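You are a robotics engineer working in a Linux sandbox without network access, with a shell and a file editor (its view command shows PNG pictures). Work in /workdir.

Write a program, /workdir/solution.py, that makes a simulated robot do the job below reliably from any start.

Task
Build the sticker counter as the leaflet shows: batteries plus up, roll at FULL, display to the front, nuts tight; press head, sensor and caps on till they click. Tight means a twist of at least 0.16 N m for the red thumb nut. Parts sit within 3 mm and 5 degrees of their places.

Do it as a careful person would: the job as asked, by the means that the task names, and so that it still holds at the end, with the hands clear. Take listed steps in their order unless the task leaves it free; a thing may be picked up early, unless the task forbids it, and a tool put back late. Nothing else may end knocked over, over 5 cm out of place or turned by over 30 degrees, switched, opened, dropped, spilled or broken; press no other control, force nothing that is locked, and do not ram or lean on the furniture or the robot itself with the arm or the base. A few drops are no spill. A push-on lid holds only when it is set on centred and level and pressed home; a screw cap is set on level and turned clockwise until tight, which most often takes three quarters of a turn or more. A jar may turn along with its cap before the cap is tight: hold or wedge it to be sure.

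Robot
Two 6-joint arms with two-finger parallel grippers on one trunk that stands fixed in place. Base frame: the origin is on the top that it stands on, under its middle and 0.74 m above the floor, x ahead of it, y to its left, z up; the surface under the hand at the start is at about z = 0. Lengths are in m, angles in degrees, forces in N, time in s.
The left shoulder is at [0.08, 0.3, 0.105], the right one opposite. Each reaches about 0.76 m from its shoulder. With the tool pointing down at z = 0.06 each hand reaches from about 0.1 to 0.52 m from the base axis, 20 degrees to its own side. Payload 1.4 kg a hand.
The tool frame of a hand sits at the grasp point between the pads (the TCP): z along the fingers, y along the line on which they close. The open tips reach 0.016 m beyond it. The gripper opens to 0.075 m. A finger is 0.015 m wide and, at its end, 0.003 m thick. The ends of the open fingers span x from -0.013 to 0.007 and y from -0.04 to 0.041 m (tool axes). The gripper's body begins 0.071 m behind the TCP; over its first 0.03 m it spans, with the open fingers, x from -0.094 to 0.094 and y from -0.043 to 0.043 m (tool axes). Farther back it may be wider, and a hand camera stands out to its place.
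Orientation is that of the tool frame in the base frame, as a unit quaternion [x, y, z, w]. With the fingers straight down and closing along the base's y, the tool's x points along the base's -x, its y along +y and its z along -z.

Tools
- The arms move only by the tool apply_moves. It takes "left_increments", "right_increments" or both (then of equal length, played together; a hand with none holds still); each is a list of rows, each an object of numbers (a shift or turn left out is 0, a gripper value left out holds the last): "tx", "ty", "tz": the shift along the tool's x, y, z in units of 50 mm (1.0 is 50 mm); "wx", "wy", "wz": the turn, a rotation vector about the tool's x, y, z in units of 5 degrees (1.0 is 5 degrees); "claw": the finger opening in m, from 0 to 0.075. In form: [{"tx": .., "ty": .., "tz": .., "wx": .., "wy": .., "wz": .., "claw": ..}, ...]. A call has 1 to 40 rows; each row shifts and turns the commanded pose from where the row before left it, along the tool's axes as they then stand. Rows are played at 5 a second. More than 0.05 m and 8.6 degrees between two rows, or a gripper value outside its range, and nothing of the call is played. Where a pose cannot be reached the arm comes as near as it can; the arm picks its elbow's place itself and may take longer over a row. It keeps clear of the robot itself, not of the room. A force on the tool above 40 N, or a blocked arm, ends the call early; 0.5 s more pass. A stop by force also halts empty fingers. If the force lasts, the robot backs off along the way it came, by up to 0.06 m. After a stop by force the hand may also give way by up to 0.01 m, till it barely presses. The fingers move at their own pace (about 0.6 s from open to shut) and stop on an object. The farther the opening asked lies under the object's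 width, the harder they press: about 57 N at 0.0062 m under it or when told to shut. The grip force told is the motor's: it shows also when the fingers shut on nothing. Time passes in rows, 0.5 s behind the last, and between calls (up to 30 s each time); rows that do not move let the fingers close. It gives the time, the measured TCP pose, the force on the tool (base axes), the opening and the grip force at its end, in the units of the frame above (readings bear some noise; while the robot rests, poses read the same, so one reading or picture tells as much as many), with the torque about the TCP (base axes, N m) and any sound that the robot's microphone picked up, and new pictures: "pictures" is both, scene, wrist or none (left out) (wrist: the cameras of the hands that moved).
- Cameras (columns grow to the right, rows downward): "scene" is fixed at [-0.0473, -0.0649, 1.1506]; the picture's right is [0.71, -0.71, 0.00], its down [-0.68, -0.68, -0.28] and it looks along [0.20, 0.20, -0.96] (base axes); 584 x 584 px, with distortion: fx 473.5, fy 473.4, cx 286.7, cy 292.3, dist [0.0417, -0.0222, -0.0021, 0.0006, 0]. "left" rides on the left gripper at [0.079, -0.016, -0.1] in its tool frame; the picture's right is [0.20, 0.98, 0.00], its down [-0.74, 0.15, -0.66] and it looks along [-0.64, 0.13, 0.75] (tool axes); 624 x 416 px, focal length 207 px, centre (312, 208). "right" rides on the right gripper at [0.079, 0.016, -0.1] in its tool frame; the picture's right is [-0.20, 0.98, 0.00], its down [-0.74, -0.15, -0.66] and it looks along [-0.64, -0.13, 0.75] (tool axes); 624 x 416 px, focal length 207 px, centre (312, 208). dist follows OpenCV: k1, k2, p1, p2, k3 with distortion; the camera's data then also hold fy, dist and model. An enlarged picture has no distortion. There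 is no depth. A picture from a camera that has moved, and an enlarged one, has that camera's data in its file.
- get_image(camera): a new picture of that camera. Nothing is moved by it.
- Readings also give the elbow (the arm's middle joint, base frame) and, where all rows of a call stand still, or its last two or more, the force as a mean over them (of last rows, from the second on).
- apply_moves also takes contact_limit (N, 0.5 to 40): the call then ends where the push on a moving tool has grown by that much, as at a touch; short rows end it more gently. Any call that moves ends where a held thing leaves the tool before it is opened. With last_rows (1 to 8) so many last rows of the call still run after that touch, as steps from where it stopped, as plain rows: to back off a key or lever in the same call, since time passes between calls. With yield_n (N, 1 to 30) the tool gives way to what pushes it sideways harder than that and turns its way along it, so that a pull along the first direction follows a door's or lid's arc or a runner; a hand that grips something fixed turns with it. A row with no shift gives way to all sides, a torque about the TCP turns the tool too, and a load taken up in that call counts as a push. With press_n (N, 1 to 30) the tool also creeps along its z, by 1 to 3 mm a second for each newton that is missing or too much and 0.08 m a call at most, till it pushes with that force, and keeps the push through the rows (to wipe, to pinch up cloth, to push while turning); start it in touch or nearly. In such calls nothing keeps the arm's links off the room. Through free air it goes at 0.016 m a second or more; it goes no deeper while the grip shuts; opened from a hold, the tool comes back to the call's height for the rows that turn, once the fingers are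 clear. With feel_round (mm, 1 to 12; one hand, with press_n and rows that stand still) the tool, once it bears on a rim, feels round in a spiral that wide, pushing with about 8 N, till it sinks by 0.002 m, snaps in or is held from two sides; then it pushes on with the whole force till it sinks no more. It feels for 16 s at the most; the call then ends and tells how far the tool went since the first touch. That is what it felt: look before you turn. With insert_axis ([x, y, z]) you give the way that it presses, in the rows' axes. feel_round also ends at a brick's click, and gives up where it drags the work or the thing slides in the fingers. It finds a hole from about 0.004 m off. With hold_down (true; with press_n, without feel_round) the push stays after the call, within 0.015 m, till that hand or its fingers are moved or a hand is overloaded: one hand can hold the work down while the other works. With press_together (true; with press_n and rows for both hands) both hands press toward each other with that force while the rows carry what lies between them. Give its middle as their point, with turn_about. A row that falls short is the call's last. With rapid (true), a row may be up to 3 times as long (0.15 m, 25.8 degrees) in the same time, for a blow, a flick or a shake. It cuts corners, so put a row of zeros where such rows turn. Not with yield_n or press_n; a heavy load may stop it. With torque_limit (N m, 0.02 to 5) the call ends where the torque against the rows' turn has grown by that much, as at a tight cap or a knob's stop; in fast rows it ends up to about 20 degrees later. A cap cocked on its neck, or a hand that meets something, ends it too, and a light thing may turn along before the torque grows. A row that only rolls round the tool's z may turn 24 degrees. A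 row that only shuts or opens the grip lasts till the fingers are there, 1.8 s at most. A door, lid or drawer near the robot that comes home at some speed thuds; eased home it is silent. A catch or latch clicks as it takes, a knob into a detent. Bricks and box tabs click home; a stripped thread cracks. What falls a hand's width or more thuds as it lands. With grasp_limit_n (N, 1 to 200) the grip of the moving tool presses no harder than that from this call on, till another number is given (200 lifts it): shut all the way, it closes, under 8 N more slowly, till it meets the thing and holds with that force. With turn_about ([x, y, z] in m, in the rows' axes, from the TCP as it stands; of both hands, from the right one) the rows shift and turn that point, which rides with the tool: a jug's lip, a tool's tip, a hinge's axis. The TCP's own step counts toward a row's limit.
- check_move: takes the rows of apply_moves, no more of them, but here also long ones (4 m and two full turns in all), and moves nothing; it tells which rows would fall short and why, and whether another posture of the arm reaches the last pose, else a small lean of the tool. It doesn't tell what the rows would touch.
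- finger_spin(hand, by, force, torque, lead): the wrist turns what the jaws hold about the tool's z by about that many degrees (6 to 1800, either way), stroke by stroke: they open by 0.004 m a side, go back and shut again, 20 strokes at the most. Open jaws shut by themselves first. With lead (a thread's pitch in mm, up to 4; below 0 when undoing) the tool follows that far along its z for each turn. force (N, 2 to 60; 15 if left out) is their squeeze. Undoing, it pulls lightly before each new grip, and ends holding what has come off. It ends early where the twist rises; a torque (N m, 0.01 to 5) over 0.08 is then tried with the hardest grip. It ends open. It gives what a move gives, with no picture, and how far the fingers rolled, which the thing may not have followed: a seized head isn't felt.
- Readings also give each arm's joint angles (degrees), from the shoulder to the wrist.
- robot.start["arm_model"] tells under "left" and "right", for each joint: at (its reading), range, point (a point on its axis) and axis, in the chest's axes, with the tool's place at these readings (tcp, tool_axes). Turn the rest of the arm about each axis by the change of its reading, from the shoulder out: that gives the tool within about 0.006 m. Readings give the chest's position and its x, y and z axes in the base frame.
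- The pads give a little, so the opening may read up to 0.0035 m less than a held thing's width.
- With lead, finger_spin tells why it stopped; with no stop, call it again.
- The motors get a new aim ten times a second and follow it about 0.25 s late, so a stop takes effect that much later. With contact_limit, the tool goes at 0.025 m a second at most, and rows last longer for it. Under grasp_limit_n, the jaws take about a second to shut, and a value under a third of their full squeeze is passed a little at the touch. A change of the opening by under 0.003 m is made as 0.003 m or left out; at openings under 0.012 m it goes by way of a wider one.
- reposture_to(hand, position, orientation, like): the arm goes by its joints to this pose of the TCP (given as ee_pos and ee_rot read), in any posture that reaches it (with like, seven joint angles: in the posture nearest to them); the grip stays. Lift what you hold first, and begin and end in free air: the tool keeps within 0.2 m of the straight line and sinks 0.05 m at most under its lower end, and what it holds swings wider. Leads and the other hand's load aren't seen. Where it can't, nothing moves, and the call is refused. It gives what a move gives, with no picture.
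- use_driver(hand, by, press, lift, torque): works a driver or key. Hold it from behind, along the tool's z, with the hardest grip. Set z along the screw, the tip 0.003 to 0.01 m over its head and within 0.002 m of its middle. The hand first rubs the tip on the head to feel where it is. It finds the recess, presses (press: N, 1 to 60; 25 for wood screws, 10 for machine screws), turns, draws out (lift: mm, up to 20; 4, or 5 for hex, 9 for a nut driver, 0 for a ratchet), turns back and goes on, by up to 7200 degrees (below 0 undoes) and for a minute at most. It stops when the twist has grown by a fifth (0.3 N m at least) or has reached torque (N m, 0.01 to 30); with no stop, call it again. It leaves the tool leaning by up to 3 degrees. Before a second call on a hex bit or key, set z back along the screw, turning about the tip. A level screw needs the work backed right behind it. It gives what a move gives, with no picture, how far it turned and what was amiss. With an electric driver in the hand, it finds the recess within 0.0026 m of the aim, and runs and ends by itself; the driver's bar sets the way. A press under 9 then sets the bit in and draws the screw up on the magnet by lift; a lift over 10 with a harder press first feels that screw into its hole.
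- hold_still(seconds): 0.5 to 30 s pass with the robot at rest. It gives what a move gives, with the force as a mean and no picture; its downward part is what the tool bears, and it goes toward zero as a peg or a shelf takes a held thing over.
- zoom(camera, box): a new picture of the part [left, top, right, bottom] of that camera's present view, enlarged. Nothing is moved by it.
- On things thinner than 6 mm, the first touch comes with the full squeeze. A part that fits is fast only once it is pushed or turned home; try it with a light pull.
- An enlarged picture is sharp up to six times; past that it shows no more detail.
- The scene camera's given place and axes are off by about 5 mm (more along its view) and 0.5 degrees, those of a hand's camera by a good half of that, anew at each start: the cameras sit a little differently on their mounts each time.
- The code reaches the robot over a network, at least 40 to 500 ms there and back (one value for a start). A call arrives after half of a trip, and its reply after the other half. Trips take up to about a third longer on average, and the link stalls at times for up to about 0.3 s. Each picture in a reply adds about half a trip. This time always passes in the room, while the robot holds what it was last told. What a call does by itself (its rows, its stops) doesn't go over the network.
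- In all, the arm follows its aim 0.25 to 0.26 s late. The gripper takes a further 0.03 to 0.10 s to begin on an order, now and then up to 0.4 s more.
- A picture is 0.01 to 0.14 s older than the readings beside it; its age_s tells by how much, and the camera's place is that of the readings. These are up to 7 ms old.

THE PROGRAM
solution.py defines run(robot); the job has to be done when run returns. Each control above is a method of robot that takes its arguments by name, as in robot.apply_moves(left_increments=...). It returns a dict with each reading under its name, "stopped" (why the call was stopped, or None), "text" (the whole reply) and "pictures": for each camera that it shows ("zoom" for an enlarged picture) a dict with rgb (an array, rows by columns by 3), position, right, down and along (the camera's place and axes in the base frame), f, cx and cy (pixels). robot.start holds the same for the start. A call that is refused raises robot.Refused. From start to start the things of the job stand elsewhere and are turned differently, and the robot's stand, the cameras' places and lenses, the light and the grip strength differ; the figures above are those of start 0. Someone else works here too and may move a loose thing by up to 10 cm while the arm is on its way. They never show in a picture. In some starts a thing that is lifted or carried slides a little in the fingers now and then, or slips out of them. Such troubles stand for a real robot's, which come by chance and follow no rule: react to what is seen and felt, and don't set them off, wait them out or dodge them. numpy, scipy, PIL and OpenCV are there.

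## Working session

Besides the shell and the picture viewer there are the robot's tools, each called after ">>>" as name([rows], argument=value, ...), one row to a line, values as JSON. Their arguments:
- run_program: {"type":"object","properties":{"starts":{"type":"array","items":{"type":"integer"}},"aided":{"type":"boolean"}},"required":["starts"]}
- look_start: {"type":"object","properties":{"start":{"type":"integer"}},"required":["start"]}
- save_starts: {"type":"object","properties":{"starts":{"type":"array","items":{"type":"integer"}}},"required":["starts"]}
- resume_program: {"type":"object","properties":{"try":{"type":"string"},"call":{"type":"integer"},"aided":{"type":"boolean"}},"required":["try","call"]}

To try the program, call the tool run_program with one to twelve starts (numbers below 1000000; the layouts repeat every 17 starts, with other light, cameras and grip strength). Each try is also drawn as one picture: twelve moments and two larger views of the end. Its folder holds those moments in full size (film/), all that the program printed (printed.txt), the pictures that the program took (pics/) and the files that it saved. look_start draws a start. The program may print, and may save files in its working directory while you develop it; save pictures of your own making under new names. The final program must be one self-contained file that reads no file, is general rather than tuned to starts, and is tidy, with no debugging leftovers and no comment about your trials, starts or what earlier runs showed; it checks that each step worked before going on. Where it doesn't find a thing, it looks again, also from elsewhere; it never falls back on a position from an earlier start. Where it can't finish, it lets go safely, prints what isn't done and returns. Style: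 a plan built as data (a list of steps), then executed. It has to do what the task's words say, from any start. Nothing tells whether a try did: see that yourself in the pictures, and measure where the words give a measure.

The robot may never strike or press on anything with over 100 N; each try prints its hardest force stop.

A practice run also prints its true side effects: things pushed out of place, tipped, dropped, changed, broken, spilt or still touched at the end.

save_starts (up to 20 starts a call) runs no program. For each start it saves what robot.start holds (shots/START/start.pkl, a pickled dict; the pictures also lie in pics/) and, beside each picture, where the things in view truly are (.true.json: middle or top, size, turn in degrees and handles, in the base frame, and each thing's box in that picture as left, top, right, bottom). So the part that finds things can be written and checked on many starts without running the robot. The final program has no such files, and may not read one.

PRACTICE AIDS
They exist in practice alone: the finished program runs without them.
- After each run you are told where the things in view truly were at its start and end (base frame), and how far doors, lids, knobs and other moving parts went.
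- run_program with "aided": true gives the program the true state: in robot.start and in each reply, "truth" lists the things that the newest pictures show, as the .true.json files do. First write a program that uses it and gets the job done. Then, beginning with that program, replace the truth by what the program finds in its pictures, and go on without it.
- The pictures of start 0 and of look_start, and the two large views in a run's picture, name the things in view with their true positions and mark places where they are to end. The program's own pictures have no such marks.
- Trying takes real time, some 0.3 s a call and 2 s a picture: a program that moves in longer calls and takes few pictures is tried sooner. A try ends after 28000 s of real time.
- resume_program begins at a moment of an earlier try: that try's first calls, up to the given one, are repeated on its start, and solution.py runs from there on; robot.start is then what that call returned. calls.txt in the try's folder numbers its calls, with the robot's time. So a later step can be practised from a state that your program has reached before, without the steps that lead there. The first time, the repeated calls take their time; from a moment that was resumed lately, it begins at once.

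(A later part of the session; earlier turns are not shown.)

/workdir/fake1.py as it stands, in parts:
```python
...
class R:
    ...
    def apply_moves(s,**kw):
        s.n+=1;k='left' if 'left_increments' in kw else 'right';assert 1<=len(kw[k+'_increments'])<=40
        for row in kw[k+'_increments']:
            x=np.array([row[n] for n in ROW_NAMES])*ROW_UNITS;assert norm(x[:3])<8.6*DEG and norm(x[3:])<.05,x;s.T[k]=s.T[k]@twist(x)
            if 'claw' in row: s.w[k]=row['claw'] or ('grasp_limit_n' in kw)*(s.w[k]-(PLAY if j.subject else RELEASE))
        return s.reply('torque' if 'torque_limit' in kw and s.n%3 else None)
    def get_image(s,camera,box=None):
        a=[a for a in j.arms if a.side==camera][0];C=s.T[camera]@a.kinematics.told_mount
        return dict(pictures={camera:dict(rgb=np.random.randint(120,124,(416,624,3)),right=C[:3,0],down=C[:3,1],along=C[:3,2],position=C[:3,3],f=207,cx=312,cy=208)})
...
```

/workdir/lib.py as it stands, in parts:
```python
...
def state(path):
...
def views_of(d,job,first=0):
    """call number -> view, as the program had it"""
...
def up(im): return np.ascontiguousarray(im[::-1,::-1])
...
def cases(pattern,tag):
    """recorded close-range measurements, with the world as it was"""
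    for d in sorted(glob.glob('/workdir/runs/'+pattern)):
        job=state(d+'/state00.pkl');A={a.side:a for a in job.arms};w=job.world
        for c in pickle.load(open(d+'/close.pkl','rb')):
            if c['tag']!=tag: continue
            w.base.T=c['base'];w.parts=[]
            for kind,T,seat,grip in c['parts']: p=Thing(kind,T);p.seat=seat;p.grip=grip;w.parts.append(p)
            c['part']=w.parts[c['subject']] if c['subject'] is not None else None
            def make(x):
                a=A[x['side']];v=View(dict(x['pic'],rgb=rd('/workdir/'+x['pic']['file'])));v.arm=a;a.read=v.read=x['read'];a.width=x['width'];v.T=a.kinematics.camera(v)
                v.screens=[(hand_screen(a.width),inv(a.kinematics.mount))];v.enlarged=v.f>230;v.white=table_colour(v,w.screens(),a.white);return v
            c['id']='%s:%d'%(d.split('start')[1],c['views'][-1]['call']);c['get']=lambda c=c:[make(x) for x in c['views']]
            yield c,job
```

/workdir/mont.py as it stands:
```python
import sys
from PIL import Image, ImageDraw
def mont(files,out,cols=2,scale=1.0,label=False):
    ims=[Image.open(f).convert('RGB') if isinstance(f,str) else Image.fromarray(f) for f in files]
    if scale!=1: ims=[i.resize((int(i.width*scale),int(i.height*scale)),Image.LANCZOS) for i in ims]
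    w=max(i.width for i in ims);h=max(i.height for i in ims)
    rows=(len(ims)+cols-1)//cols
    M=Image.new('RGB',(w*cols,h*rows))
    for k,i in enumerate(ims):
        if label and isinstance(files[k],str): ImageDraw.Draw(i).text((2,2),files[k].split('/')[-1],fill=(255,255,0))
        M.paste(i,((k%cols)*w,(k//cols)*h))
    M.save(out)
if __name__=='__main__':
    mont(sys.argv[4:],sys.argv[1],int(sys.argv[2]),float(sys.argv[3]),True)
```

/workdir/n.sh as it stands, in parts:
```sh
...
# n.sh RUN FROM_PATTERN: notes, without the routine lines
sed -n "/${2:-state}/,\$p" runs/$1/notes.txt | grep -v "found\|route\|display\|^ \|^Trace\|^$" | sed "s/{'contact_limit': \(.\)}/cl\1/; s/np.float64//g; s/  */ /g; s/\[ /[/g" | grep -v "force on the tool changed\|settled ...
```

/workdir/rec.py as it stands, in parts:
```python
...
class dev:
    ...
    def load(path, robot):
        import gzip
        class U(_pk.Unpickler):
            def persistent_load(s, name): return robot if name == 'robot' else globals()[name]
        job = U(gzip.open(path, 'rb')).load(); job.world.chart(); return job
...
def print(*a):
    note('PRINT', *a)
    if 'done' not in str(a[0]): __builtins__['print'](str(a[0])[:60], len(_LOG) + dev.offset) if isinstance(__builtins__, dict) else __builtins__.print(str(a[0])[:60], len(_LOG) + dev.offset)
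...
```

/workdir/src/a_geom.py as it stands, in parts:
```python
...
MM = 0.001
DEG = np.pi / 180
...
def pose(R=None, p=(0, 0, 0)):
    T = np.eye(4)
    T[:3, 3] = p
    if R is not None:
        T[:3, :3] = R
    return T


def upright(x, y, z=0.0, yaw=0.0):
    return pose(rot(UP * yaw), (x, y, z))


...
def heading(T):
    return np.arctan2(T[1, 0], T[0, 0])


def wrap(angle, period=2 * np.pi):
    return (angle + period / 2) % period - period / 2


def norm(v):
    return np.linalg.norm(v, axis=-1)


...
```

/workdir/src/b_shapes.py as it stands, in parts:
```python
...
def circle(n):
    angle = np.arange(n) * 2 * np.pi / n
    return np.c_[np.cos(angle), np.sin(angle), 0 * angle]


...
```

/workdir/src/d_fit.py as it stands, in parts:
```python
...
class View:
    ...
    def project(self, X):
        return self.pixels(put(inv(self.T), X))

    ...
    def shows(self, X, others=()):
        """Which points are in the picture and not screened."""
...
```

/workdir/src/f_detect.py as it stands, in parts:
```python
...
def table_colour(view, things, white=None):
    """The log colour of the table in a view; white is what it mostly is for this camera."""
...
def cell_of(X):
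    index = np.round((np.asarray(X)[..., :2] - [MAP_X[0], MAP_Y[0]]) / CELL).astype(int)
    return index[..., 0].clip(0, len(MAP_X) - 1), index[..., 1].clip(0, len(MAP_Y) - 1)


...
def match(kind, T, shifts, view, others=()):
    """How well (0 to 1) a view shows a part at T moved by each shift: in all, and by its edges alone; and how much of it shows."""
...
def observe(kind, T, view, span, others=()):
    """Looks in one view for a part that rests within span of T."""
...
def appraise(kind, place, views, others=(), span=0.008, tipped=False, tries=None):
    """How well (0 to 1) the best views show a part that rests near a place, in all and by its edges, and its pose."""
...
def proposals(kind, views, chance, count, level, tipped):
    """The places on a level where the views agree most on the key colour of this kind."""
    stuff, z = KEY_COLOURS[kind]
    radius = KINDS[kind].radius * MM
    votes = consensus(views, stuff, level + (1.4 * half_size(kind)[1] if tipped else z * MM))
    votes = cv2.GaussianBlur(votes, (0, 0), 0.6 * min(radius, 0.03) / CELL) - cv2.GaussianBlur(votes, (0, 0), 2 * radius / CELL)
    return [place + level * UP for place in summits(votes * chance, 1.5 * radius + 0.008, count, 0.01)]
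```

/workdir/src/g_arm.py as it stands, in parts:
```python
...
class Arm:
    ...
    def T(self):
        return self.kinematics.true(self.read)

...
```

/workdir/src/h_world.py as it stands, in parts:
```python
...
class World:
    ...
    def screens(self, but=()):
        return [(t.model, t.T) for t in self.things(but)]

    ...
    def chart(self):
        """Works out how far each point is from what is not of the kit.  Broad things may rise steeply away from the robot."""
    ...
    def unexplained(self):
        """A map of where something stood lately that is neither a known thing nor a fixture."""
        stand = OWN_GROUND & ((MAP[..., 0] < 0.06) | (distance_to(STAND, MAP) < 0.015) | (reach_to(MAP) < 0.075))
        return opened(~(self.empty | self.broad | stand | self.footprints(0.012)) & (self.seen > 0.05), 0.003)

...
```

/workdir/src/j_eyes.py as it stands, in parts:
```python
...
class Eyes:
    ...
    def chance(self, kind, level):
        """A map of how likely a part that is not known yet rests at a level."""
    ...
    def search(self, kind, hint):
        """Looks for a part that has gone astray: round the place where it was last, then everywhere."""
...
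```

View /workdir/v/a.png

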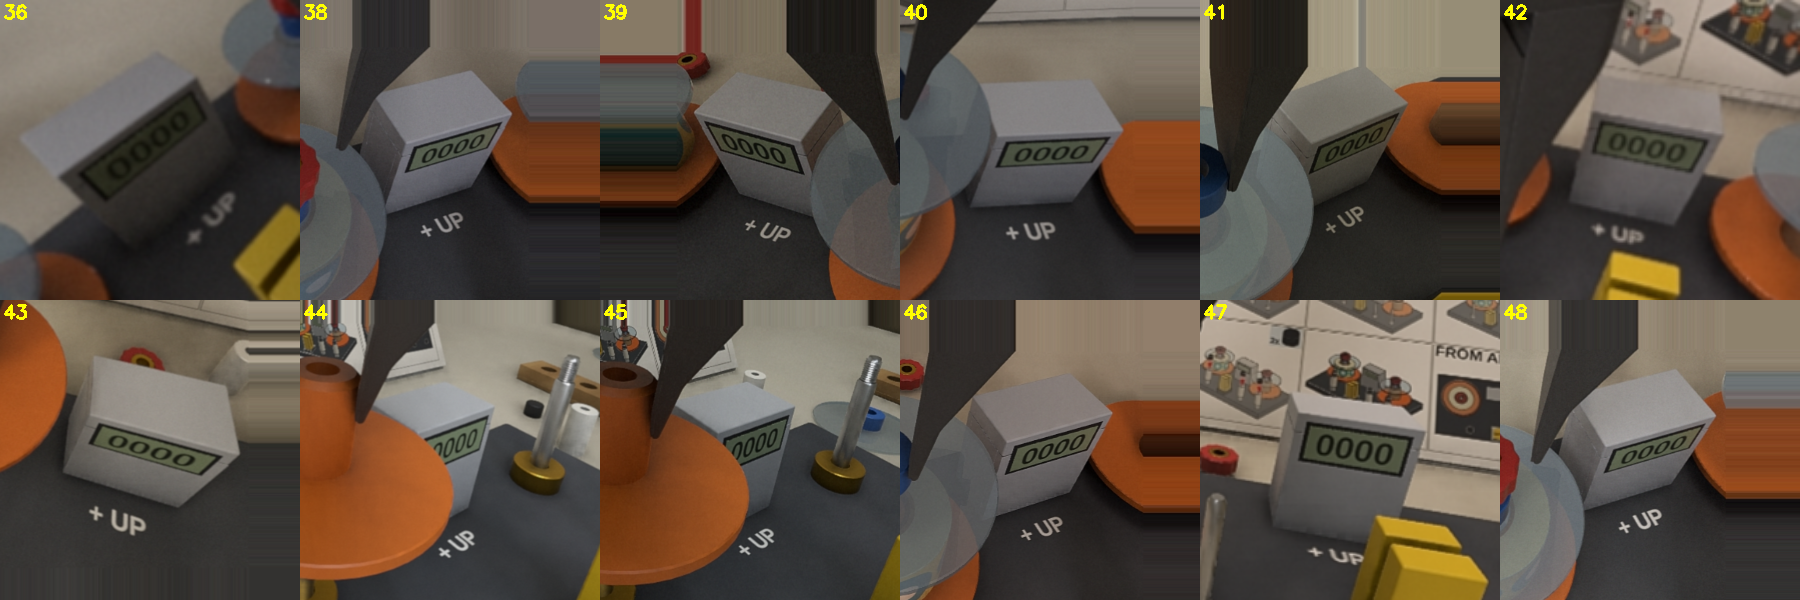

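```bash
cd /workdir; cat > t.py <<'E'
from lib import *
import re
for s in (36,42,45,41):
    st,log=pickle.load(open('runs/022_start%d/rec.pkl'%s,'rb'));print(s)
    idx=[i for i,(n,kw,r) in enumerate(log) if 'torque_limit' in kw and (r['stopped'] or max(r['left_moment'][2],r['right_moment'][2])>.2)]
    for i in idx:
        n,kw,r=log[i];sd='left' if 'left_increments' in kw else 'right';p=log[i-1][2];q=log[i+1][2]
        yaw=lambda r:heading(pose(Rotation.from_quat(r[sd+'_ee_rot']).as_matrix()))/DEG
        rows=kw[sd+'_increments'];m=re.search(r'row (\d+)',r['stopped'] or '')
        print(i+1,sd,'rows',len(rows),'x %.1f'%(5*norm([rows[1][k] for k in('wx','wy','wz')])),'stop',m and m.group(1),'turned %.1f'%(wrap((yaw(p)-yaw(r))*DEG)/DEG),'dt %.1f'%(r['t']-p['t']),'M before %.2f at end %.2f open %.2f'%(p[sd+'_moment'][2],r[sd+'_moment'][2],q[sd+'_moment'][2]),'after opening %.1f'%(wrap((yaw(r)-yaw(q))*DEG)/DEG),'w %.1f %.1f'%(p[sd+'_width']/MM,r[sd+'_width']/MM),'g',p[sd+'_grip_force'],r[sd+'_grip_force'])
E
python3 t.py
```

```text
36
466 left rows 28 x 8.0 stop 24 turned 179.6 dt 6.0 M before -0.01 at end -0.11 open 0.01 after opening -0.5 w 26.6 25.9 g 18.2 18.6
470 left rows 28 x 8.0 stop 3 turned 4.2 dt 1.3 M before -0.01 at end -0.23 open 0.00 after opening -0.2 w 25.9 25.9 g 19.1 19.2
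540 left rows 28 x 8.0 stop 21 turned 156.9 dt 5.2 M before 0.00 at end -0.07 open 0.00 after opening -0.2 w 26.3 26.6 g 18.2 19.1
544 left rows 28 x 8.0 stop 3 turned 7.5 dt 1.4 M before -0.10 at end -0.25 open -0.02 after opening -1.0 w 25.9 25.9 g 17.2 16.2
42
545 right rows 28 x 8.0 stop 5 turned 31.5 dt 2.5 M before -0.02 at end -0.17 open -0.03 after opening 0.0 w 26.6 25.9 g 16.2 15.9
549 right rows 28 x 8.0 stop None turned -137.6 dt 8.6 M before 0.12 at end 0.27 open 0.02 after opening 1.1 w 26.0 26.0 g 16.2 16.6
553 right rows 28 x 8.0 stop 3 turned 5.5 dt 1.0 M before -0.02 at end -0.01 open 0.00 after opening 0.1 w 25.9 26.1 g 15.8 17.3
557 right rows 28 x 8.0 stop 3 turned 3.1 dt 1.0 M before -0.01 at end -0.02 open -0.04 after opening 0.0 w 25.9 25.9 g 15.8 15.0
646 right rows 28 x 8.0 stop 23 turned 174.1 dt 5.3 M before 0.01 at end -0.16 open -0.03 after opening 0.0 w 26.4 25.9 g 16.3 15.8
650 right rows 28 x 8.0 stop None turned -137.6 dt 9.5 M before 0.07 at end 0.27 open -0.02 after opening 1.3 w 26.1 26.1 g 15.9 16.1
654 right rows 28 x 8.0 stop 3 turned 2.8 dt 1.0 M before -0.02 at end 0.00 open 0.02 after opening 0.2 w 25.9 26.0 g 15.9 16.4
658 right rows 28 x 8.0 stop 3 turned 4.2 dt 1.0 M before 0.02 at end -0.04 open -0.01 after opening -0.2 w 25.9 26.1 g 15.7 16.5
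45
439 right rows 25 x 8.0 stop 22 turned 165.8 dt 5.2 M before 0.00 at end -0.18 open 0.00 after opening -0.6 w 26.0 25.8 g 16.6 16.8
446 right rows 25 x 8.0 stop 5 turned 27.0 dt 2.1 M before 0.07 at end -0.22 open 0.01 after opening -0.8 w 26.6 25.8 g 16.3 15.6
517 right rows 28 x 8.0 stop 21 turned 161.2 dt 5.2 M before -0.02 at end -0.07 open -0.02 after opening -0.1 w 26.6 25.8 g 16.5 16.0
521 right rows 28 x 8.0 stop 4 turned 20.1 dt 1.8 M before 0.01 at end -0.07 open 0.02 after opening 0.0 w 26.8 25.8 g 16.5 16.0
41
477 right rows 19 x 8.0 stop 7 turned 50.2 dt 2.4 M before -0.01 at end -0.10 open -0.01 after opening 0.0 w 26.0 25.7 g 16.6 16.4
481 right rows 19 x 8.0 stop 3 turned 17.8 dt 1.6 M before -0.01 at end -0.02 open 0.03 after opening 0.1 w 26.5 26.0 g 17.0 16.4
556 left rows 28 x 8.0 stop 21 turned 163.0 dt 5.2 M before 0.02 at end -0.18 open 0.00 after opening -0.6 w 26.2 26.0 g 16.4 17.2
561 left rows 28 x 8.0 stop 4 turned 21.8 dt 1.8 M before 0.01 at end -0.26 open -0.03 after opening -0.6 w 26.7 25.7 g 17.4 16.2
```

```bash
cd /workdir; python3 - <<'E'
import pickle
st,log=pickle.load(open('runs/022_start36/rec.pkl','rb'))
for i in range(465,471): print(i+1,log[i][0],{k:(v if 'incr' not in k else (len(v),{a:round(b,3) for a,b in v[min(1,len(v)-1)].items()})) for k,v in log[i][1].items()})
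row=log[469][1]['left_increments'][2]
open('solution.py','w').write('''
import numpy as np
from scipy.spatial.transform import Rotation
ROW=%r
def run(robot):
    def yaw(r):
        R=Rotation.from_quat(r['left_ee_rot']).as_matrix();return np.degrees(np.arctan2(R[1,0],R[0,0]))
    y0=yaw(robot.start);out=[]
    def nut():
        r=robot.get_image(camera='left')
        n=[x for x in r.get('truth',[]) if 'nut' in x['name'] and x['centre'][2]>.05]
        return [(round(x['centre'][2]*1000,1),[v for k,v in x.items() if 'turn' in k or 'yaw' in k]) for x in n]
    def go(label,deg,n,**kw):
        L=[]
        for k in range(n):
            r=robot.apply_moves(left_increments=[{a:b*deg/8 for a,b in ROW.items()},{},{}],**kw)
            L.append('%%.0f:%%.2f%%s'%%((y0-yaw(r)+180)%%360-180,r['left_moment'][2],' HEARD '+r['heard'] if r.get('heard') else ''))
        print(label,' '.join(L),'g',r['left_grip_force'],nut())
    def grip(f):
        robot.apply_moves(left_increments=[{'claw':.034},{},{}]);r=robot.apply_moves(left_increments=[{'claw':0},{},{},{}],grasp_limit_n=f);print('grip',f,r['left_grip_force'],r['left_moment'][2],nut())
    print(nut())
    go('fwd',3,10);go('back',-3,10)
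    grip(40);go('fwd',3,10)
    grip(40);go('back',-3,12)
    grip(40);go('fwd',3,16)
    grip(100);go('fwd',3,16)
'''%row)
E
```

```text
466 apply_moves {'left_increments': (28, {'wx': 0.002, 'wy': 0.0, 'wz': 1.6, 'tx': -0.003, 'ty': -0.0, 'tz': -0.0}), 'torque_limit': 0.25}
467 apply_moves {'left_increments': (3, {'wx': 0.0, 'wy': 0.0, 'wz': 0.0, 'tx': 0.0, 'ty': 0.0, 'tz': 0.0})}
468 apply_moves {'left_increments': (23, {'wx': 0.001, 'wy': 0.0, 'wz': -1.6, 'tx': 0.003, 'ty': -0.001, 'tz': 0.001})}
469 apply_moves {'left_increments': (3, {'wx': 0.0, 'wy': 0.0, 'wz': 0.0, 'tx': 0.0, 'ty': 0.0, 'tz': 0.0}), 'grasp_limit_n': 20}
470 apply_moves {'left_increments': (28, {'wx': 0.002, 'wy': 0.0, 'wz': 1.6, 'tx': -0.003, 'ty': -0.0, 'tz': -0.0}), 'torque_limit': 0.25}
471 apply_moves {'left_increments': (3, {'wx': 0.0, 'wy': 0.0, 'wz': 0.0, 'tx': 0.0, 'ty': 0.0, 'tz': 0.0})}
```

>>> resume_program(try="022_start36", call=469, aided=true)

```text
start 36: the program ran to its end; ended at 1141 s after 93 calls; force stops 0; side effects: sc nut0 is still touched; picture: runs/023_start36/film.png
truly, at the start (base frame, m): sticker counter base middle [0.292, 0.076, 0.05], turned 0.0 degrees; brass thrust bush middle [0.099, 0.407, 0.006], turned -25.0 degrees; orange reel platter middle [0.251, 0.306, 0.018], turned 40.0 degrees; clear top flange middle [0.245, -0.338, 0.008], turned -138.0 degrees; brass thrust bush middle [0.2, 0.44, 0.006], turned 45.0 degrees; orange reel platter middle [0.376, 0.234, 0.018], turned -92.0 degrees; clear top flange middle [0.433, -0.098, 0.008], turned -179.0 degrees; full sticker roll middle [0.487, 0.432, 0.017], turned 20.0 degrees; empty card core middle [0.288, 0.468, 0.017], turned -153.0 degrees; white guide roller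 middle [0.563, -0.156, 0.018], turned -7.0 degrees; white guide roller middle [0.465, -0.274, 0.018], turned -41.0 degrees; white guide roller middle [0.502, -0.158, 0.018], turned -69.0 degrees; green battery middle [0.347, -0.133, 0.025], turned 88.0 degrees; green battery middle [0.488, -0.217, 0.025], turned -151.0 degrees; red thumb nut middle [0.387, 0.374, 0.007], turned 7.0 degrees; red thumb nut middle [0.484, 0.189, 0.007], turned 45.0 degrees
truly, at the end (base frame, m): sticker counter base middle [0.292, 0.076, 0.05], turned -1.0 degrees; orange reel platter middle [0.207, 0.099, 0.05], turned -6.0 degrees; clear top flange middle [0.207, 0.099, 0.078], turned 161.0 degrees; orange reel platter middle [0.377, 0.098, 0.05], turned -108.0 degrees; clear top flange middle [0.378, 0.097, 0.078], turned 45.0 degrees; full sticker roll middle [0.208, 0.099, 0.053], turned -10.0 degrees; empty card core middle [0.377, 0.098, 0.053], turned 146.0 degrees; white guide roller middle [0.563, -0.156, 0.018], turned -7.0 degrees; white guide roller middle [0.465, -0.274, 0.018], turned -41.0 degrees; white guide roller middle [0.502, -0.158, 0.018], turned -69.0 degrees; red thumb nut middle [0.207, 0.099, 0.093], turned -54.0 degrees; red thumb nut middle [0.484, 0.189, 0.007], turned 45.0 degrees; black pin cap middle [0.231, -0.043, 0.006], turned 127.0 degrees; black pin cap middle [0.506, -0.102, 0.006], turned 71.0 degrees; black pin cap middle [0.313, -0.065, 0.006], turned -164.0 degrees; yellow fork sensor middle [0.292, 0.022, 0.047], turned 180.0 degrees
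[(93.0, [-50.0])]
fwd 1:0.22 4:0.26 7:0.32 10:0.28 13:0.25 16:0.27 20:0.22 22:0.25 25:0.21 29:0.14 g 22.2 [(93.0, [-53.0])]
back 28:-0.17 26:-0.22 23:-0.22 20:-0.20 16:-0.16 13:-0.11 10:-0.09 7:-0.11 5:-0.26 2:-0.25 g 18.4 [(93.0, [-51.0])]
grip 40 38.7 -0.05 [(93.0, [-51.0])]
fwd 2:0.27 4:0.28 6:0.35 8:0.64 10:0.72 14:0.67 17:0.70 20:0.54 23:0.54 27:0.46 g 43.4 [(93.0, [-53.0])]
grip 40 39.0 -0.01 [(93.0, [-53.0])]
back 29:-0.21 26:-0.21 23:-0.23 20:-0.28 17:-0.27 13:-0.17 10:-0.17 7:-0.07 4:-0.11 1:-0.04 -2:-0.06 -6:-0.06 g 39.2 [(93.0, [-18.0])]
grip 40 39.7 -0.01 [(93.0, [-18.0])]
fwd -3:0.02 -1:0.02 3:0.01 6:0.02 8:0.09 11:0.07 14:0.15 17:0.15 20:0.21 23:0.23 25:0.27 28:0.20 31:0.27 34:0.25 38:0.15 40:0.26 g 35.2 [(93.0, [-53.0])]
grip 100 50.4 0.01 [(93.0, [-53.0])]
fwd 42:0.46 44:0.71 45:0.88 48:0.92 52:0.83 55:0.75 58:0.66 62:0.60 66:0.48 69:0.40 73:0.24 76:0.32 78:0.47 80:0.73 81:0.87 85:0.92 g 50.6 [(93.0, [-54.0])]
```

```bash
cd /workdir; f(){ awk -v a=$2 -v b=$3 '{n=substr($1,2,length($1)-2)+0} n>=a&&n<=b' runs/$1/notes.txt | grep -v "found\|display" | sed "s/{'contact_limit': \(.\)}/cl\1/; s/np.float64//g; s/  */ /g; s/\[ /[/g; s/the force on the tool changed.*F/F/" | cut -c1-${W:-170}; }; declare -f f > f.sh; echo 38; f 022_start38 594 625; echo 39; f 022_start39 440 470;  f 022_start39 828 880
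```

```text
38
[599] placed sup 0.72 n 161 col 0.92 [0.2 -0.2 1.4]
[599] state 18 cpu 187 mem 302
[599] CAP 2
[599] direct 4.7 10 30
[599] chosen 4.7 right f0 0 -7 right f0 -150 -7 [279.4 -41.5 70. ] [0. 0. 1.]
[599] route 0 short -2.0 ends 29.7 6.6
[601] hover 0 sup 0.78 [-0.8 1.6 2.7] [-0. -0.5 -0. ]
[603] PRINT cap 2: the fingers did not get to the cap
[603] SETBACK the fingers did not get to the cap []
[603] state 31 cpu 190 mem 302
[604] look at [115.2 -210.9 20. ] left
[604] route 0 short -2.0 ends 7.3 40.0
[605] route 0 short -2.0 ends 40.0 -4.8
[608] look at [115.2 -210.9 20. ] left
[608] route 143 short 14.2 ends -3.3 4.8
[611] look at [115.2 -210.9 20. ] left
[611] route 19 short 1.8 ends 1.5 8.2
[614] direct 10.2 12 30
[614] chosen 10.2 right f0 0 -15 right f0 -135 -15 [279.4 -41.5 70. ] [0. 0. 1.]
[614] route 0 short -2.0 ends 10.2 40.0
[615] route 0 short -2.0 ends 40.0 10.1
[617] hover 0 sup 0.83 [-2.8 5.5 3. ] [-0.1 -0.1 -0. ]
[620] settled 1 [-0.2 -0.4 -1.2] bias [-0.2 -0.5 0.2]
[621] gripped 13.9 F [-0.3 -0.5 0.3]
[622] route 3 short -2.0 ends 13.1 6.8
[625] in hand sup 0.69 n 88 [0.1 -0.6 0. -0. 0.1 -0.8] 9
[625] base sup 0.66 n 1069 [-0.1 0.5 0.3 1.3 -1.5 3.9]
39
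[442] inspect nut [310.1 281. 14. ] 1.00 -> 0.66 sup 0.56 [2.8 0.7 0. ] [0.8 0.6 -0. ]
[442] direct inf 14 21
[442] chosen 8.9 left f0 360 59 left f0 0 41 [280. 310. 0.] [0. 0. 1.]
[442] route 0 short -2.0 ends 40.0 26.0
[444] hover 0 sup 0.57 [-2.5 2.5 0.6] [-0.2 1.2 -0. ]
[449] settled 3 [0.3 -0.2 -0.3] bias [1.8 0.2 -0.3]
[450] gripped 26.7 F [-0.6 0. 0.4]
[451] route 0 short -1.3 ends 38.0 24.2
[453] in hand sup 0.64 n 126 [-0.1 0.1 0.1 -2.2 0.2 2. ] 9
[455] down at 32.9 askew 30
[456] down at 32.8 askew 30
[456] PRINT nut 1: the place for the nut is taken
[456] SETBACK the place for the nut is taken [array([273.3, 303.6, 39.8])]
[456] state 33 cpu 251 mem 309
[456] route 0 short -2.0 ends 25.3 36.0
[458] in hand sup 0.65 n 125 [0. -0.1 -0. -0.1 0.1 0.1] 9
[460] down at -2.9 askew 20
[462] direct inf 13 21
[462] chosen 9.1 left f0 5 59 left f0 0 41 [400. 300. 0.] [0. 0. 1.]
[462] route 0 short -1.4 ends 26.2 26.0
[464] hover 0 sup 0.59 [4.2 1.3 1.7] [3.4 0.5 0. ]
[469] settled 3 [0.3 0.3 -1. ] bias [1.6 1.5 -0.9]
[470] gripped 26.4 F [-0.5 -0.4 1.3]
[833] placed sup 0.76 n 161 col 0.91 [0. 0. 0.9]
[833] state 18 cpu 388 mem 309
[833] CAP 2
[833] direct 5.9 8 30
[833] chosen 5.9 right f0 0 5 right f0 135 5 [279.3 -21.7 70. ] [0. 0. 1.]
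[833] route 4 short -2.0 ends 31.3 4.4
[835] hover 0 sup 0.71 [-0.1 1.3 1.9] [-0.5 -0.2 0. ]
[837] PRINT cap 2: the fingers did not get to the cap
[837] SETBACK the fingers did not get to the cap []
[837] state 35 cpu 391 mem 309
[838] look at [108.2 -405.3 20. ] right
[838] route 0 short -2.0 ends 2.0 29.1
[841] look at [108.2 -405.3 20. ] right
[841] route 0 short -4.1 ends 29.6 29.1
[844] look at [108.2 -405.3 20. ] right
[844] route 30 short -2.0 ends 29.5 26.1
[847] look at [108.3 -404.5 6. ] right
[847] route 70 short 7.0 ends 27.1 28.1
[850] inspect cap [108.3 -404.5 6. ] 0.49 -> 0.95 sup 0.78 [-0. 0.5 0. ] [-0. -0. -1.]
[850] direct inf 7 30
[850] chosen 20.9 right f0 -165 149 right f0 360 131 [194.8 -117. 7.5] [0.9 -0.5 0. ]
[850] route 1 short -1.3 ends 28.0 15.3
[852] hover 0 sup 0.83 [-0.3 0.4 3.3] [-0.2 -0.2 -0. ]
[857] settled 3 [-0.1 0.4 -1.1] bias [0.6 -0.6 -0.7]
[858] gripped 13.9 F [0.1 0. -0.3]
[859] route 14 short -2.0 ends 14.9 19.4
[861] in hand sup 0.86 n 88 [0.1 0.3 0.1 -1.5 0.2 -1. ] 9
[862] down at 1.4 askew 19
[864] look at [199. -122.3 7.5] left
[864] route 0 short -2.0 ends 18.2 40.0
[865] route 0 short -2.0 ends 40.0 12.4
[868] inspect cap [199. -122.3 7.5] 1.00 -> 0.83 sup 0.60 [0. -1.9 0. ] [0.8 -0.5 -0. ]
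[868] direct inf 32 30
[868] chosen 10.2 right f0 196 59 right f0 60 41 [200. -10. 0.] [0. 0. 1.]
[868] route 0 short -2.0 ends 12.1 40.0
[869] route 0 short -5.8 ends 40.0 30.8
[871] hover 0 sup 0.60 [-2.4 4.1 2.3] [1.3 -0.2 -0. ]
[875] settled 2 [0.1 0. -1.2] bias [0.3 0.6 -0.6]
[876] gripped 13.3 F [-0.5 -0.4 -0.1]
[877] route 14 short -8.0 ends 39.2 33.0
[878] right {} stopped in row 11 (right hand): the held thing left the tool; the commanded pose is now the measured one F [0. 0. -1.2]
[878] PRINT cap 2: the cap slipped out of the fingers
[878] SETBACK the cap slipped out of the fingers [array([210.3, -119. , 80. ])]
[878] state 36 cpu 462 mem 309
[880] look at [215.8 -119.4 20. ] right
[880] route 0 short -15.0 ends 40.0 40.0
```

```bash
cd /workdir; . f.sh; echo 42; f 022_start42 40 80;  f 022_start42 728 812 | grep -v route
```

```text
42
[40] route 0 short -13.7 ends 38.7 40.0
[42] route 0 short -15.0 ends 40.0 40.0
[44] route 0 short -15.0 ends 40.0 40.0
[46] base [353.4 -248.5] -88.9 llrrrrrrrr [3. 1. 2. 1. 2. 2. 2. 2. 10. 4.]
[46] look at [550.5 -591.6 18. ] right
[46] route 0 short -15.0 ends 40.0 40.0
[49] inspect roller [550.5 -591.6 18. ] 0.47 -> 0.78 sup 0.59 [-1.2 -3.2 0. ] [0. 0. 1.]
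[49] look at [90.1 -637.9 18. ] right
[49] route 5 short -2.0 ends 40.0 26.4
[52] inspect roller [90.1 -637.9 18. ] 0.37 -> 0.88 sup 0.65 [-1.3 -2.2 0. ] [-0. -0. 1.]
[52] look at [267.5 312.5 20. ] left
[52] route 0 short -15.0 ends 40.0 40.0
[53] route 0 short -4.8 ends 40.0 29.8
[56] look at [285. 360. 20.] left
[56] route 0 short -0.9 ends 31.3 31.1
[60] look at [77.5 -672.5 20. ] right
[60] route 0 short -5.3 ends 30.3 40.0
[61] route 0 short -15.0 ends 40.0 40.0
[65] look at [445. 402.5 20. ] left
[65] route 0 short -15.0 ends 40.0 40.0
[67] route 0 short -9.6 ends 40.0 37.2
[70] look at [267.5 407.5 20. ] left
[70] route 2 short -3.4 ends 37.3 28.4
[73] look at [447.5 332.5 20. ] left
[73] route 1 short -3.5 ends 28.5 40.0
[77] look at [442.5 460. 20. ] left
[77] route 0 short -3.3 ends 40.0 28.3
[80] look at [276.3 872. 18. ] left
[80] route 8 short 0.2 ends 30.5 35.6
[728] placed sup 0.71 n 356 col 0.00 [0.1 -0.9 1.3]
[728] state 16 cpu 316 mem 380
[728] ROLLER 3
[728] state 31 cpu 316 mem 380
[763] look at [391.8 369.7 9. ] left
[767] inspect roller [391.8 369.7 9. ] 0.20 -> 0.07 sup 0.17 [-2.5 -7.9 0. ] [-0.9 0.5 -0. ]
[767] look at [260. 357.5 20. ] left
[770] look at [263.5 371.8 9. ] left
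[773] inspect roller [263.5 371.8 9. ] 0.18 -> 0.44 sup 0.34 [14.5 13.9 0. ] [0. 1. -0.]
[773] look at [272.5 307.5 20. ] left
[776] look at [270.7 319.3 9. ] left
[779] inspect roller [270.7 319.3 9. ] 0.18 -> 0.61 sup 0.46 [-7.4 -4.8 0. ] [-1. -0.1 0. ]
[779] direct inf 18 15
[779] chosen 10.4 left f0 -180 -43 left f0 -135 -35 [200. 20. 0.] [0. 0. 1.]
[781] hover 0 sup 0.30 [5.2 -3.4 -0.7] [-0.8 -0.1 0. ]
[783] PRINT roller 3: the fingers did not get to the roller
[783] SETBACK the fingers did not get to the roller []
[783] state 32 cpu 463 mem 380
[784] look at [263.2 314.5 20. ] left
[787] look at [263.2 314.5 20. ] left
[790] look at [263.2 314.5 20. ] left
[793] look at [358.6 -190.7 82. ] right
[797] inspect roller [358.6 -190.7 82. ] 0.36 -> 0.14 sup 0.22 [-7.4 24.6 0. ] [1. 0.3 0. ]
[797] look at [512.5 -291.9 18. ] right
[800] inspect roller [512.5 -291.9 18. ] 0.40 -> 0.87 sup 0.70 [-1.3 -1.8 0. ] [0. -0. 1.]
[800] direct 14.8 3 15
[800] chosen 9.8 right f0 60 35 right f0 -45 35 [240. -490. 0.] [0. 0. 1.]
[802] hover 0 sup 0.61 [0.7 1.9 -0.1] [-0.2 -0. -0. ]
[806] settled 2 [-0.2 -0.3 -1.4] bias [-0.9 -0.4 -0.7]
[807] gripped 16.3 F [0.5 -0.6 2. ]
[810] in hand sup 0.62 n 232 [-0.1 -0.2 0. -0.1 -0.1 0.2] 9
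[811] down at 1.3 askew 0
```

```bash
cd /workdir; cat > t.py <<'E'
from lib import *
d='runs/022_start42';job=state(d+'/state00.pkl');V,log=views_of(d,job);w=job.world;w.chart();job.mistaken=[]
P=np.array([.511,-.293,.018]);ims=[];vs=[]
for k,v in V.items():
    if k<=job.calls and not v.enlarged: v.white=table_colour(v,w.screens(),v.arm.white);vs.append(v)
    if k<=job.calls and v.shows(P[None],w.screens())[0] and not v.enlarged and norm(v.T[:3,3]-P)<.45:
        s=observe('roller',upright(*P[:2]),v,.008,w.screens());m=match('roller',s.fit.T,np.zeros((1,3)),v,w.screens());print(k,'%.2f w %.2f sup %.2f'%(s.score,s.weight,s.fit.support),(s.fit.T[:3,3]/MM).round(),m.score,m.edges)
        u=v.project(P).astype(int);im=cv2.getRectSubPix(v.rgb,(70,70),(float(u[0]),float(u[1])));im=up(cv2.resize(im,None,fx=4,fy=4));cv2.putText(im,'%d'%k,(3,15),0,.5,(255,255,0));ims.append(im)
print([tuple((p[:2]/MM).round().astype(int).tolist()) for p in proposals('roller',vs[:16],job.chance('roller',0),20,0,False)])
print(appraise('roller',P*[1,1,0],vs[:16],w.screens())[:2],job.chance('roller',0)[cell_of(P)])
im=np.dstack([w.bare*200,w.broad*200,w.unexplained()*255]).astype(np.uint8);i,j=cell_of(P);cv2.circle(im,(int(j),int(i)),6,(255,255,255),1)
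im=up(cv2.resize(im,None,fx=2,fy=2))[150:];top=np.hstack(ims[:6])[...,::-1];out=np.zeros((im.shape[0]+280,max(im.shape[1],top.shape[1]),3),np.uint8);out[:280,:top.shape[1]]=top;out[280:,:im.shape[1]]=im
cv2.imwrite('v/a.png',out)
E
python3 t.py
```

```text
32 0.73 w 0.29 sup 0.74 [ 510. -293.    0.] [0.71] [0.94]
36 0.60 w 0.29 sup 0.71 [ 510. -292.   -0.] [0.59] [0.9]
38 0.73 w 0.41 sup 0.67 [ 509. -292.    0.] [0.73] [0.89]
40 0.77 w 0.35 sup 0.74 [ 511. -292.   -0.] [0.77] [0.91]
42 0.87 w 0.25 sup 0.73 [ 510. -293.    0.] [0.86] [0.93]
[(373, 325), (373, 427), (373, 392), (373, 360), (540, -85), (510, 395), (520, 740), (525, -100), (545, -583), (530, 402), (528, 760), (518, -223), (515, 720), (518, -128), (520, 610), (510, 592), (88, -628), (518, 502), (580, -73), (515, -170)]
(np.float64(0.725129970070137), np.float64(0.6675728677330625)) 1.0
```

View /workdir/v/a.png

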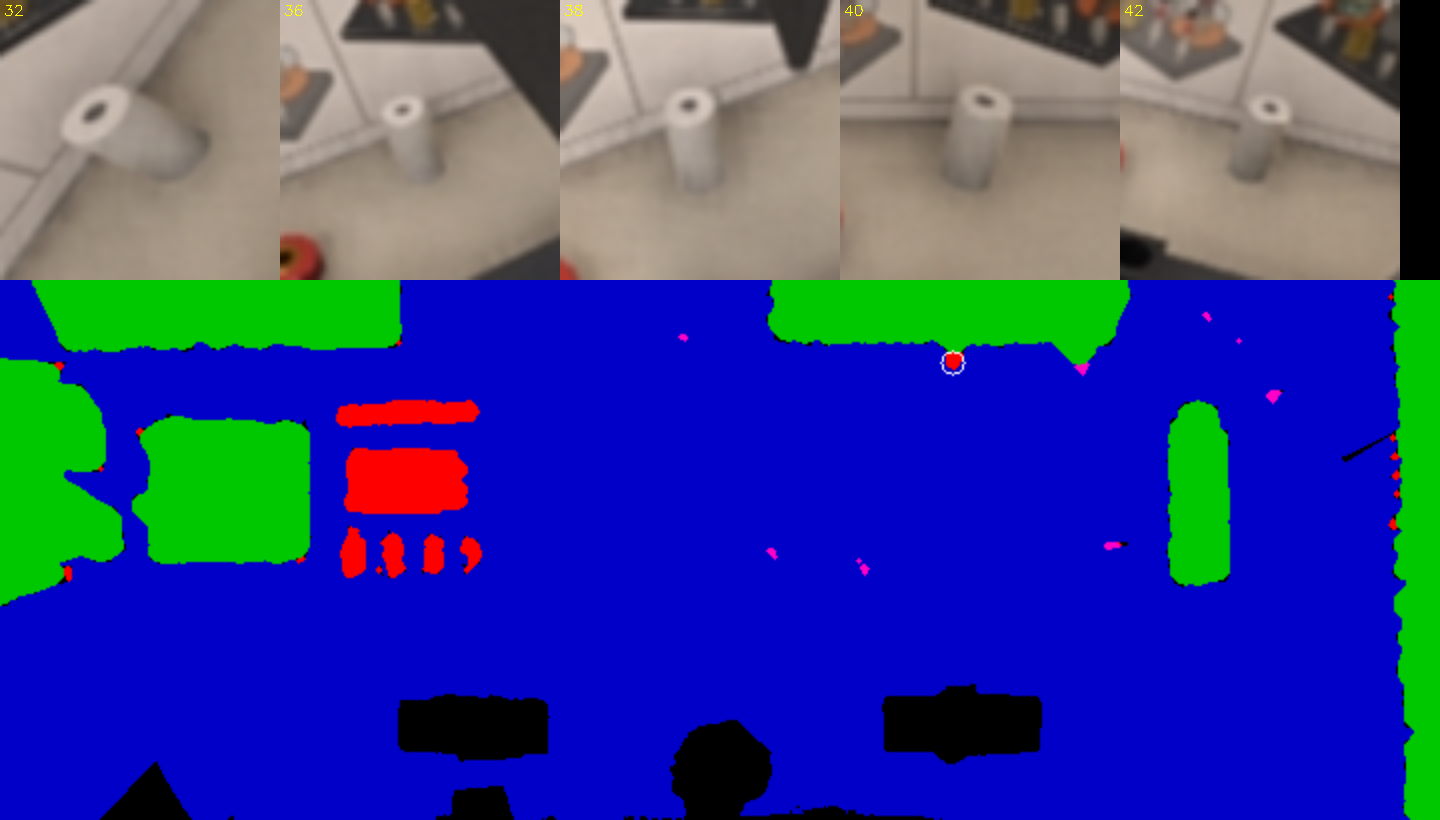

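```bash
cd /workdir; . f.sh; f 022_start39 880 935 | grep -v "route\|settled" | head -24; cat > t.py <<'E'
from lib import *
d='runs/022_start39';job=state(d+'/state00.pkl');V,log=views_of(d,job,830)
ims=[]
for k,v in V.items():
    if v.enlarged and 830<k<935:
        im=up(v.rgb);im=cv2.resize((255*(im/255.)**.6).astype(np.uint8),(312,208),interpolation=cv2.INTER_AREA);cv2.putText(im,str(k),(3,15),0,.5,(255,255,0));ims.append(im)
ims=ims[:24];ims+=[0*ims[0]]*(-len(ims)%6)
cv2.imwrite('v/a.png',np.vstack([np.hstack(ims[k:k+6]) for k in range(0,len(ims),6)])[...,::-1])
E
python3 t.py
```

```text
[880] look at [215.8 -119.4 20. ] right
[883] look at [215.8 -119.4 20. ] left
[887] look at [215.8 -119.4 20. ] left
[890] look at [214.8 -116.6 6. ] left
[893] inspect cap [214.8 -116.6 6. ] 0.45 -> 0.91 sup 0.71 [-3. -0.4 0. ] [0. -0. -1.]
[893] direct inf 28 30
[893] chosen 18.2 right f0 75 149 right f0 360 131 [200. -76. 7.5] [0. 1. 0.]
[896] hover 0 sup 0.79 [1.2 4.6 5. ] [0.2 -0. 0. ]
[903] gripped 13.9 F [0. 0.5 0.2]
[906] in hand sup 0.87 n 86 [-0. -0.2 -0. -0.6 0.2 0.1] 9
[907] down at 1.3 askew 18
[909] look at [199.2 -69.1 7.5] left
[913] inspect cap [199.2 -69.1 7.5] 1.00 -> 0.86 sup 0.64 [-3.1 -9.9 0. ] [0. 1. -0.]
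[913] direct 21.7 21 30
[913] chosen 10.2 left f0 -105 -49 left f0 -135 -31 [200. 20. 0.] [0. 0. 1.]
[915] hover 0 sup 0.66 [0.5 -0.2 3.7] [-0.5 -0.9 0. ]
[922] gripped 13.9 F [-0.6 0.1 0.5]
[925] in hand sup 0.85 n 97 [0.1 1.6 0.1 -1. -0.1 -1.5] 9
[926] down at 5.5 askew 17
[928] look at [199.2 20.5 6. ] left
[931] inspect cap [199.2 20.5 6. ] 1.00 -> 0.95 sup 0.77 [-0.4 0.1 0. ] [0. 0. 1.]
[931] direct 2.9 28 30
[931] chosen 2.9 right f0 120 5 right f0 135 5 [279.3 -21.7 70. ] [0. 0. 1.]
[934] hover 0 sup 0.70 [-0. 6. 4.2] [0.1 0.5 0. ]
```

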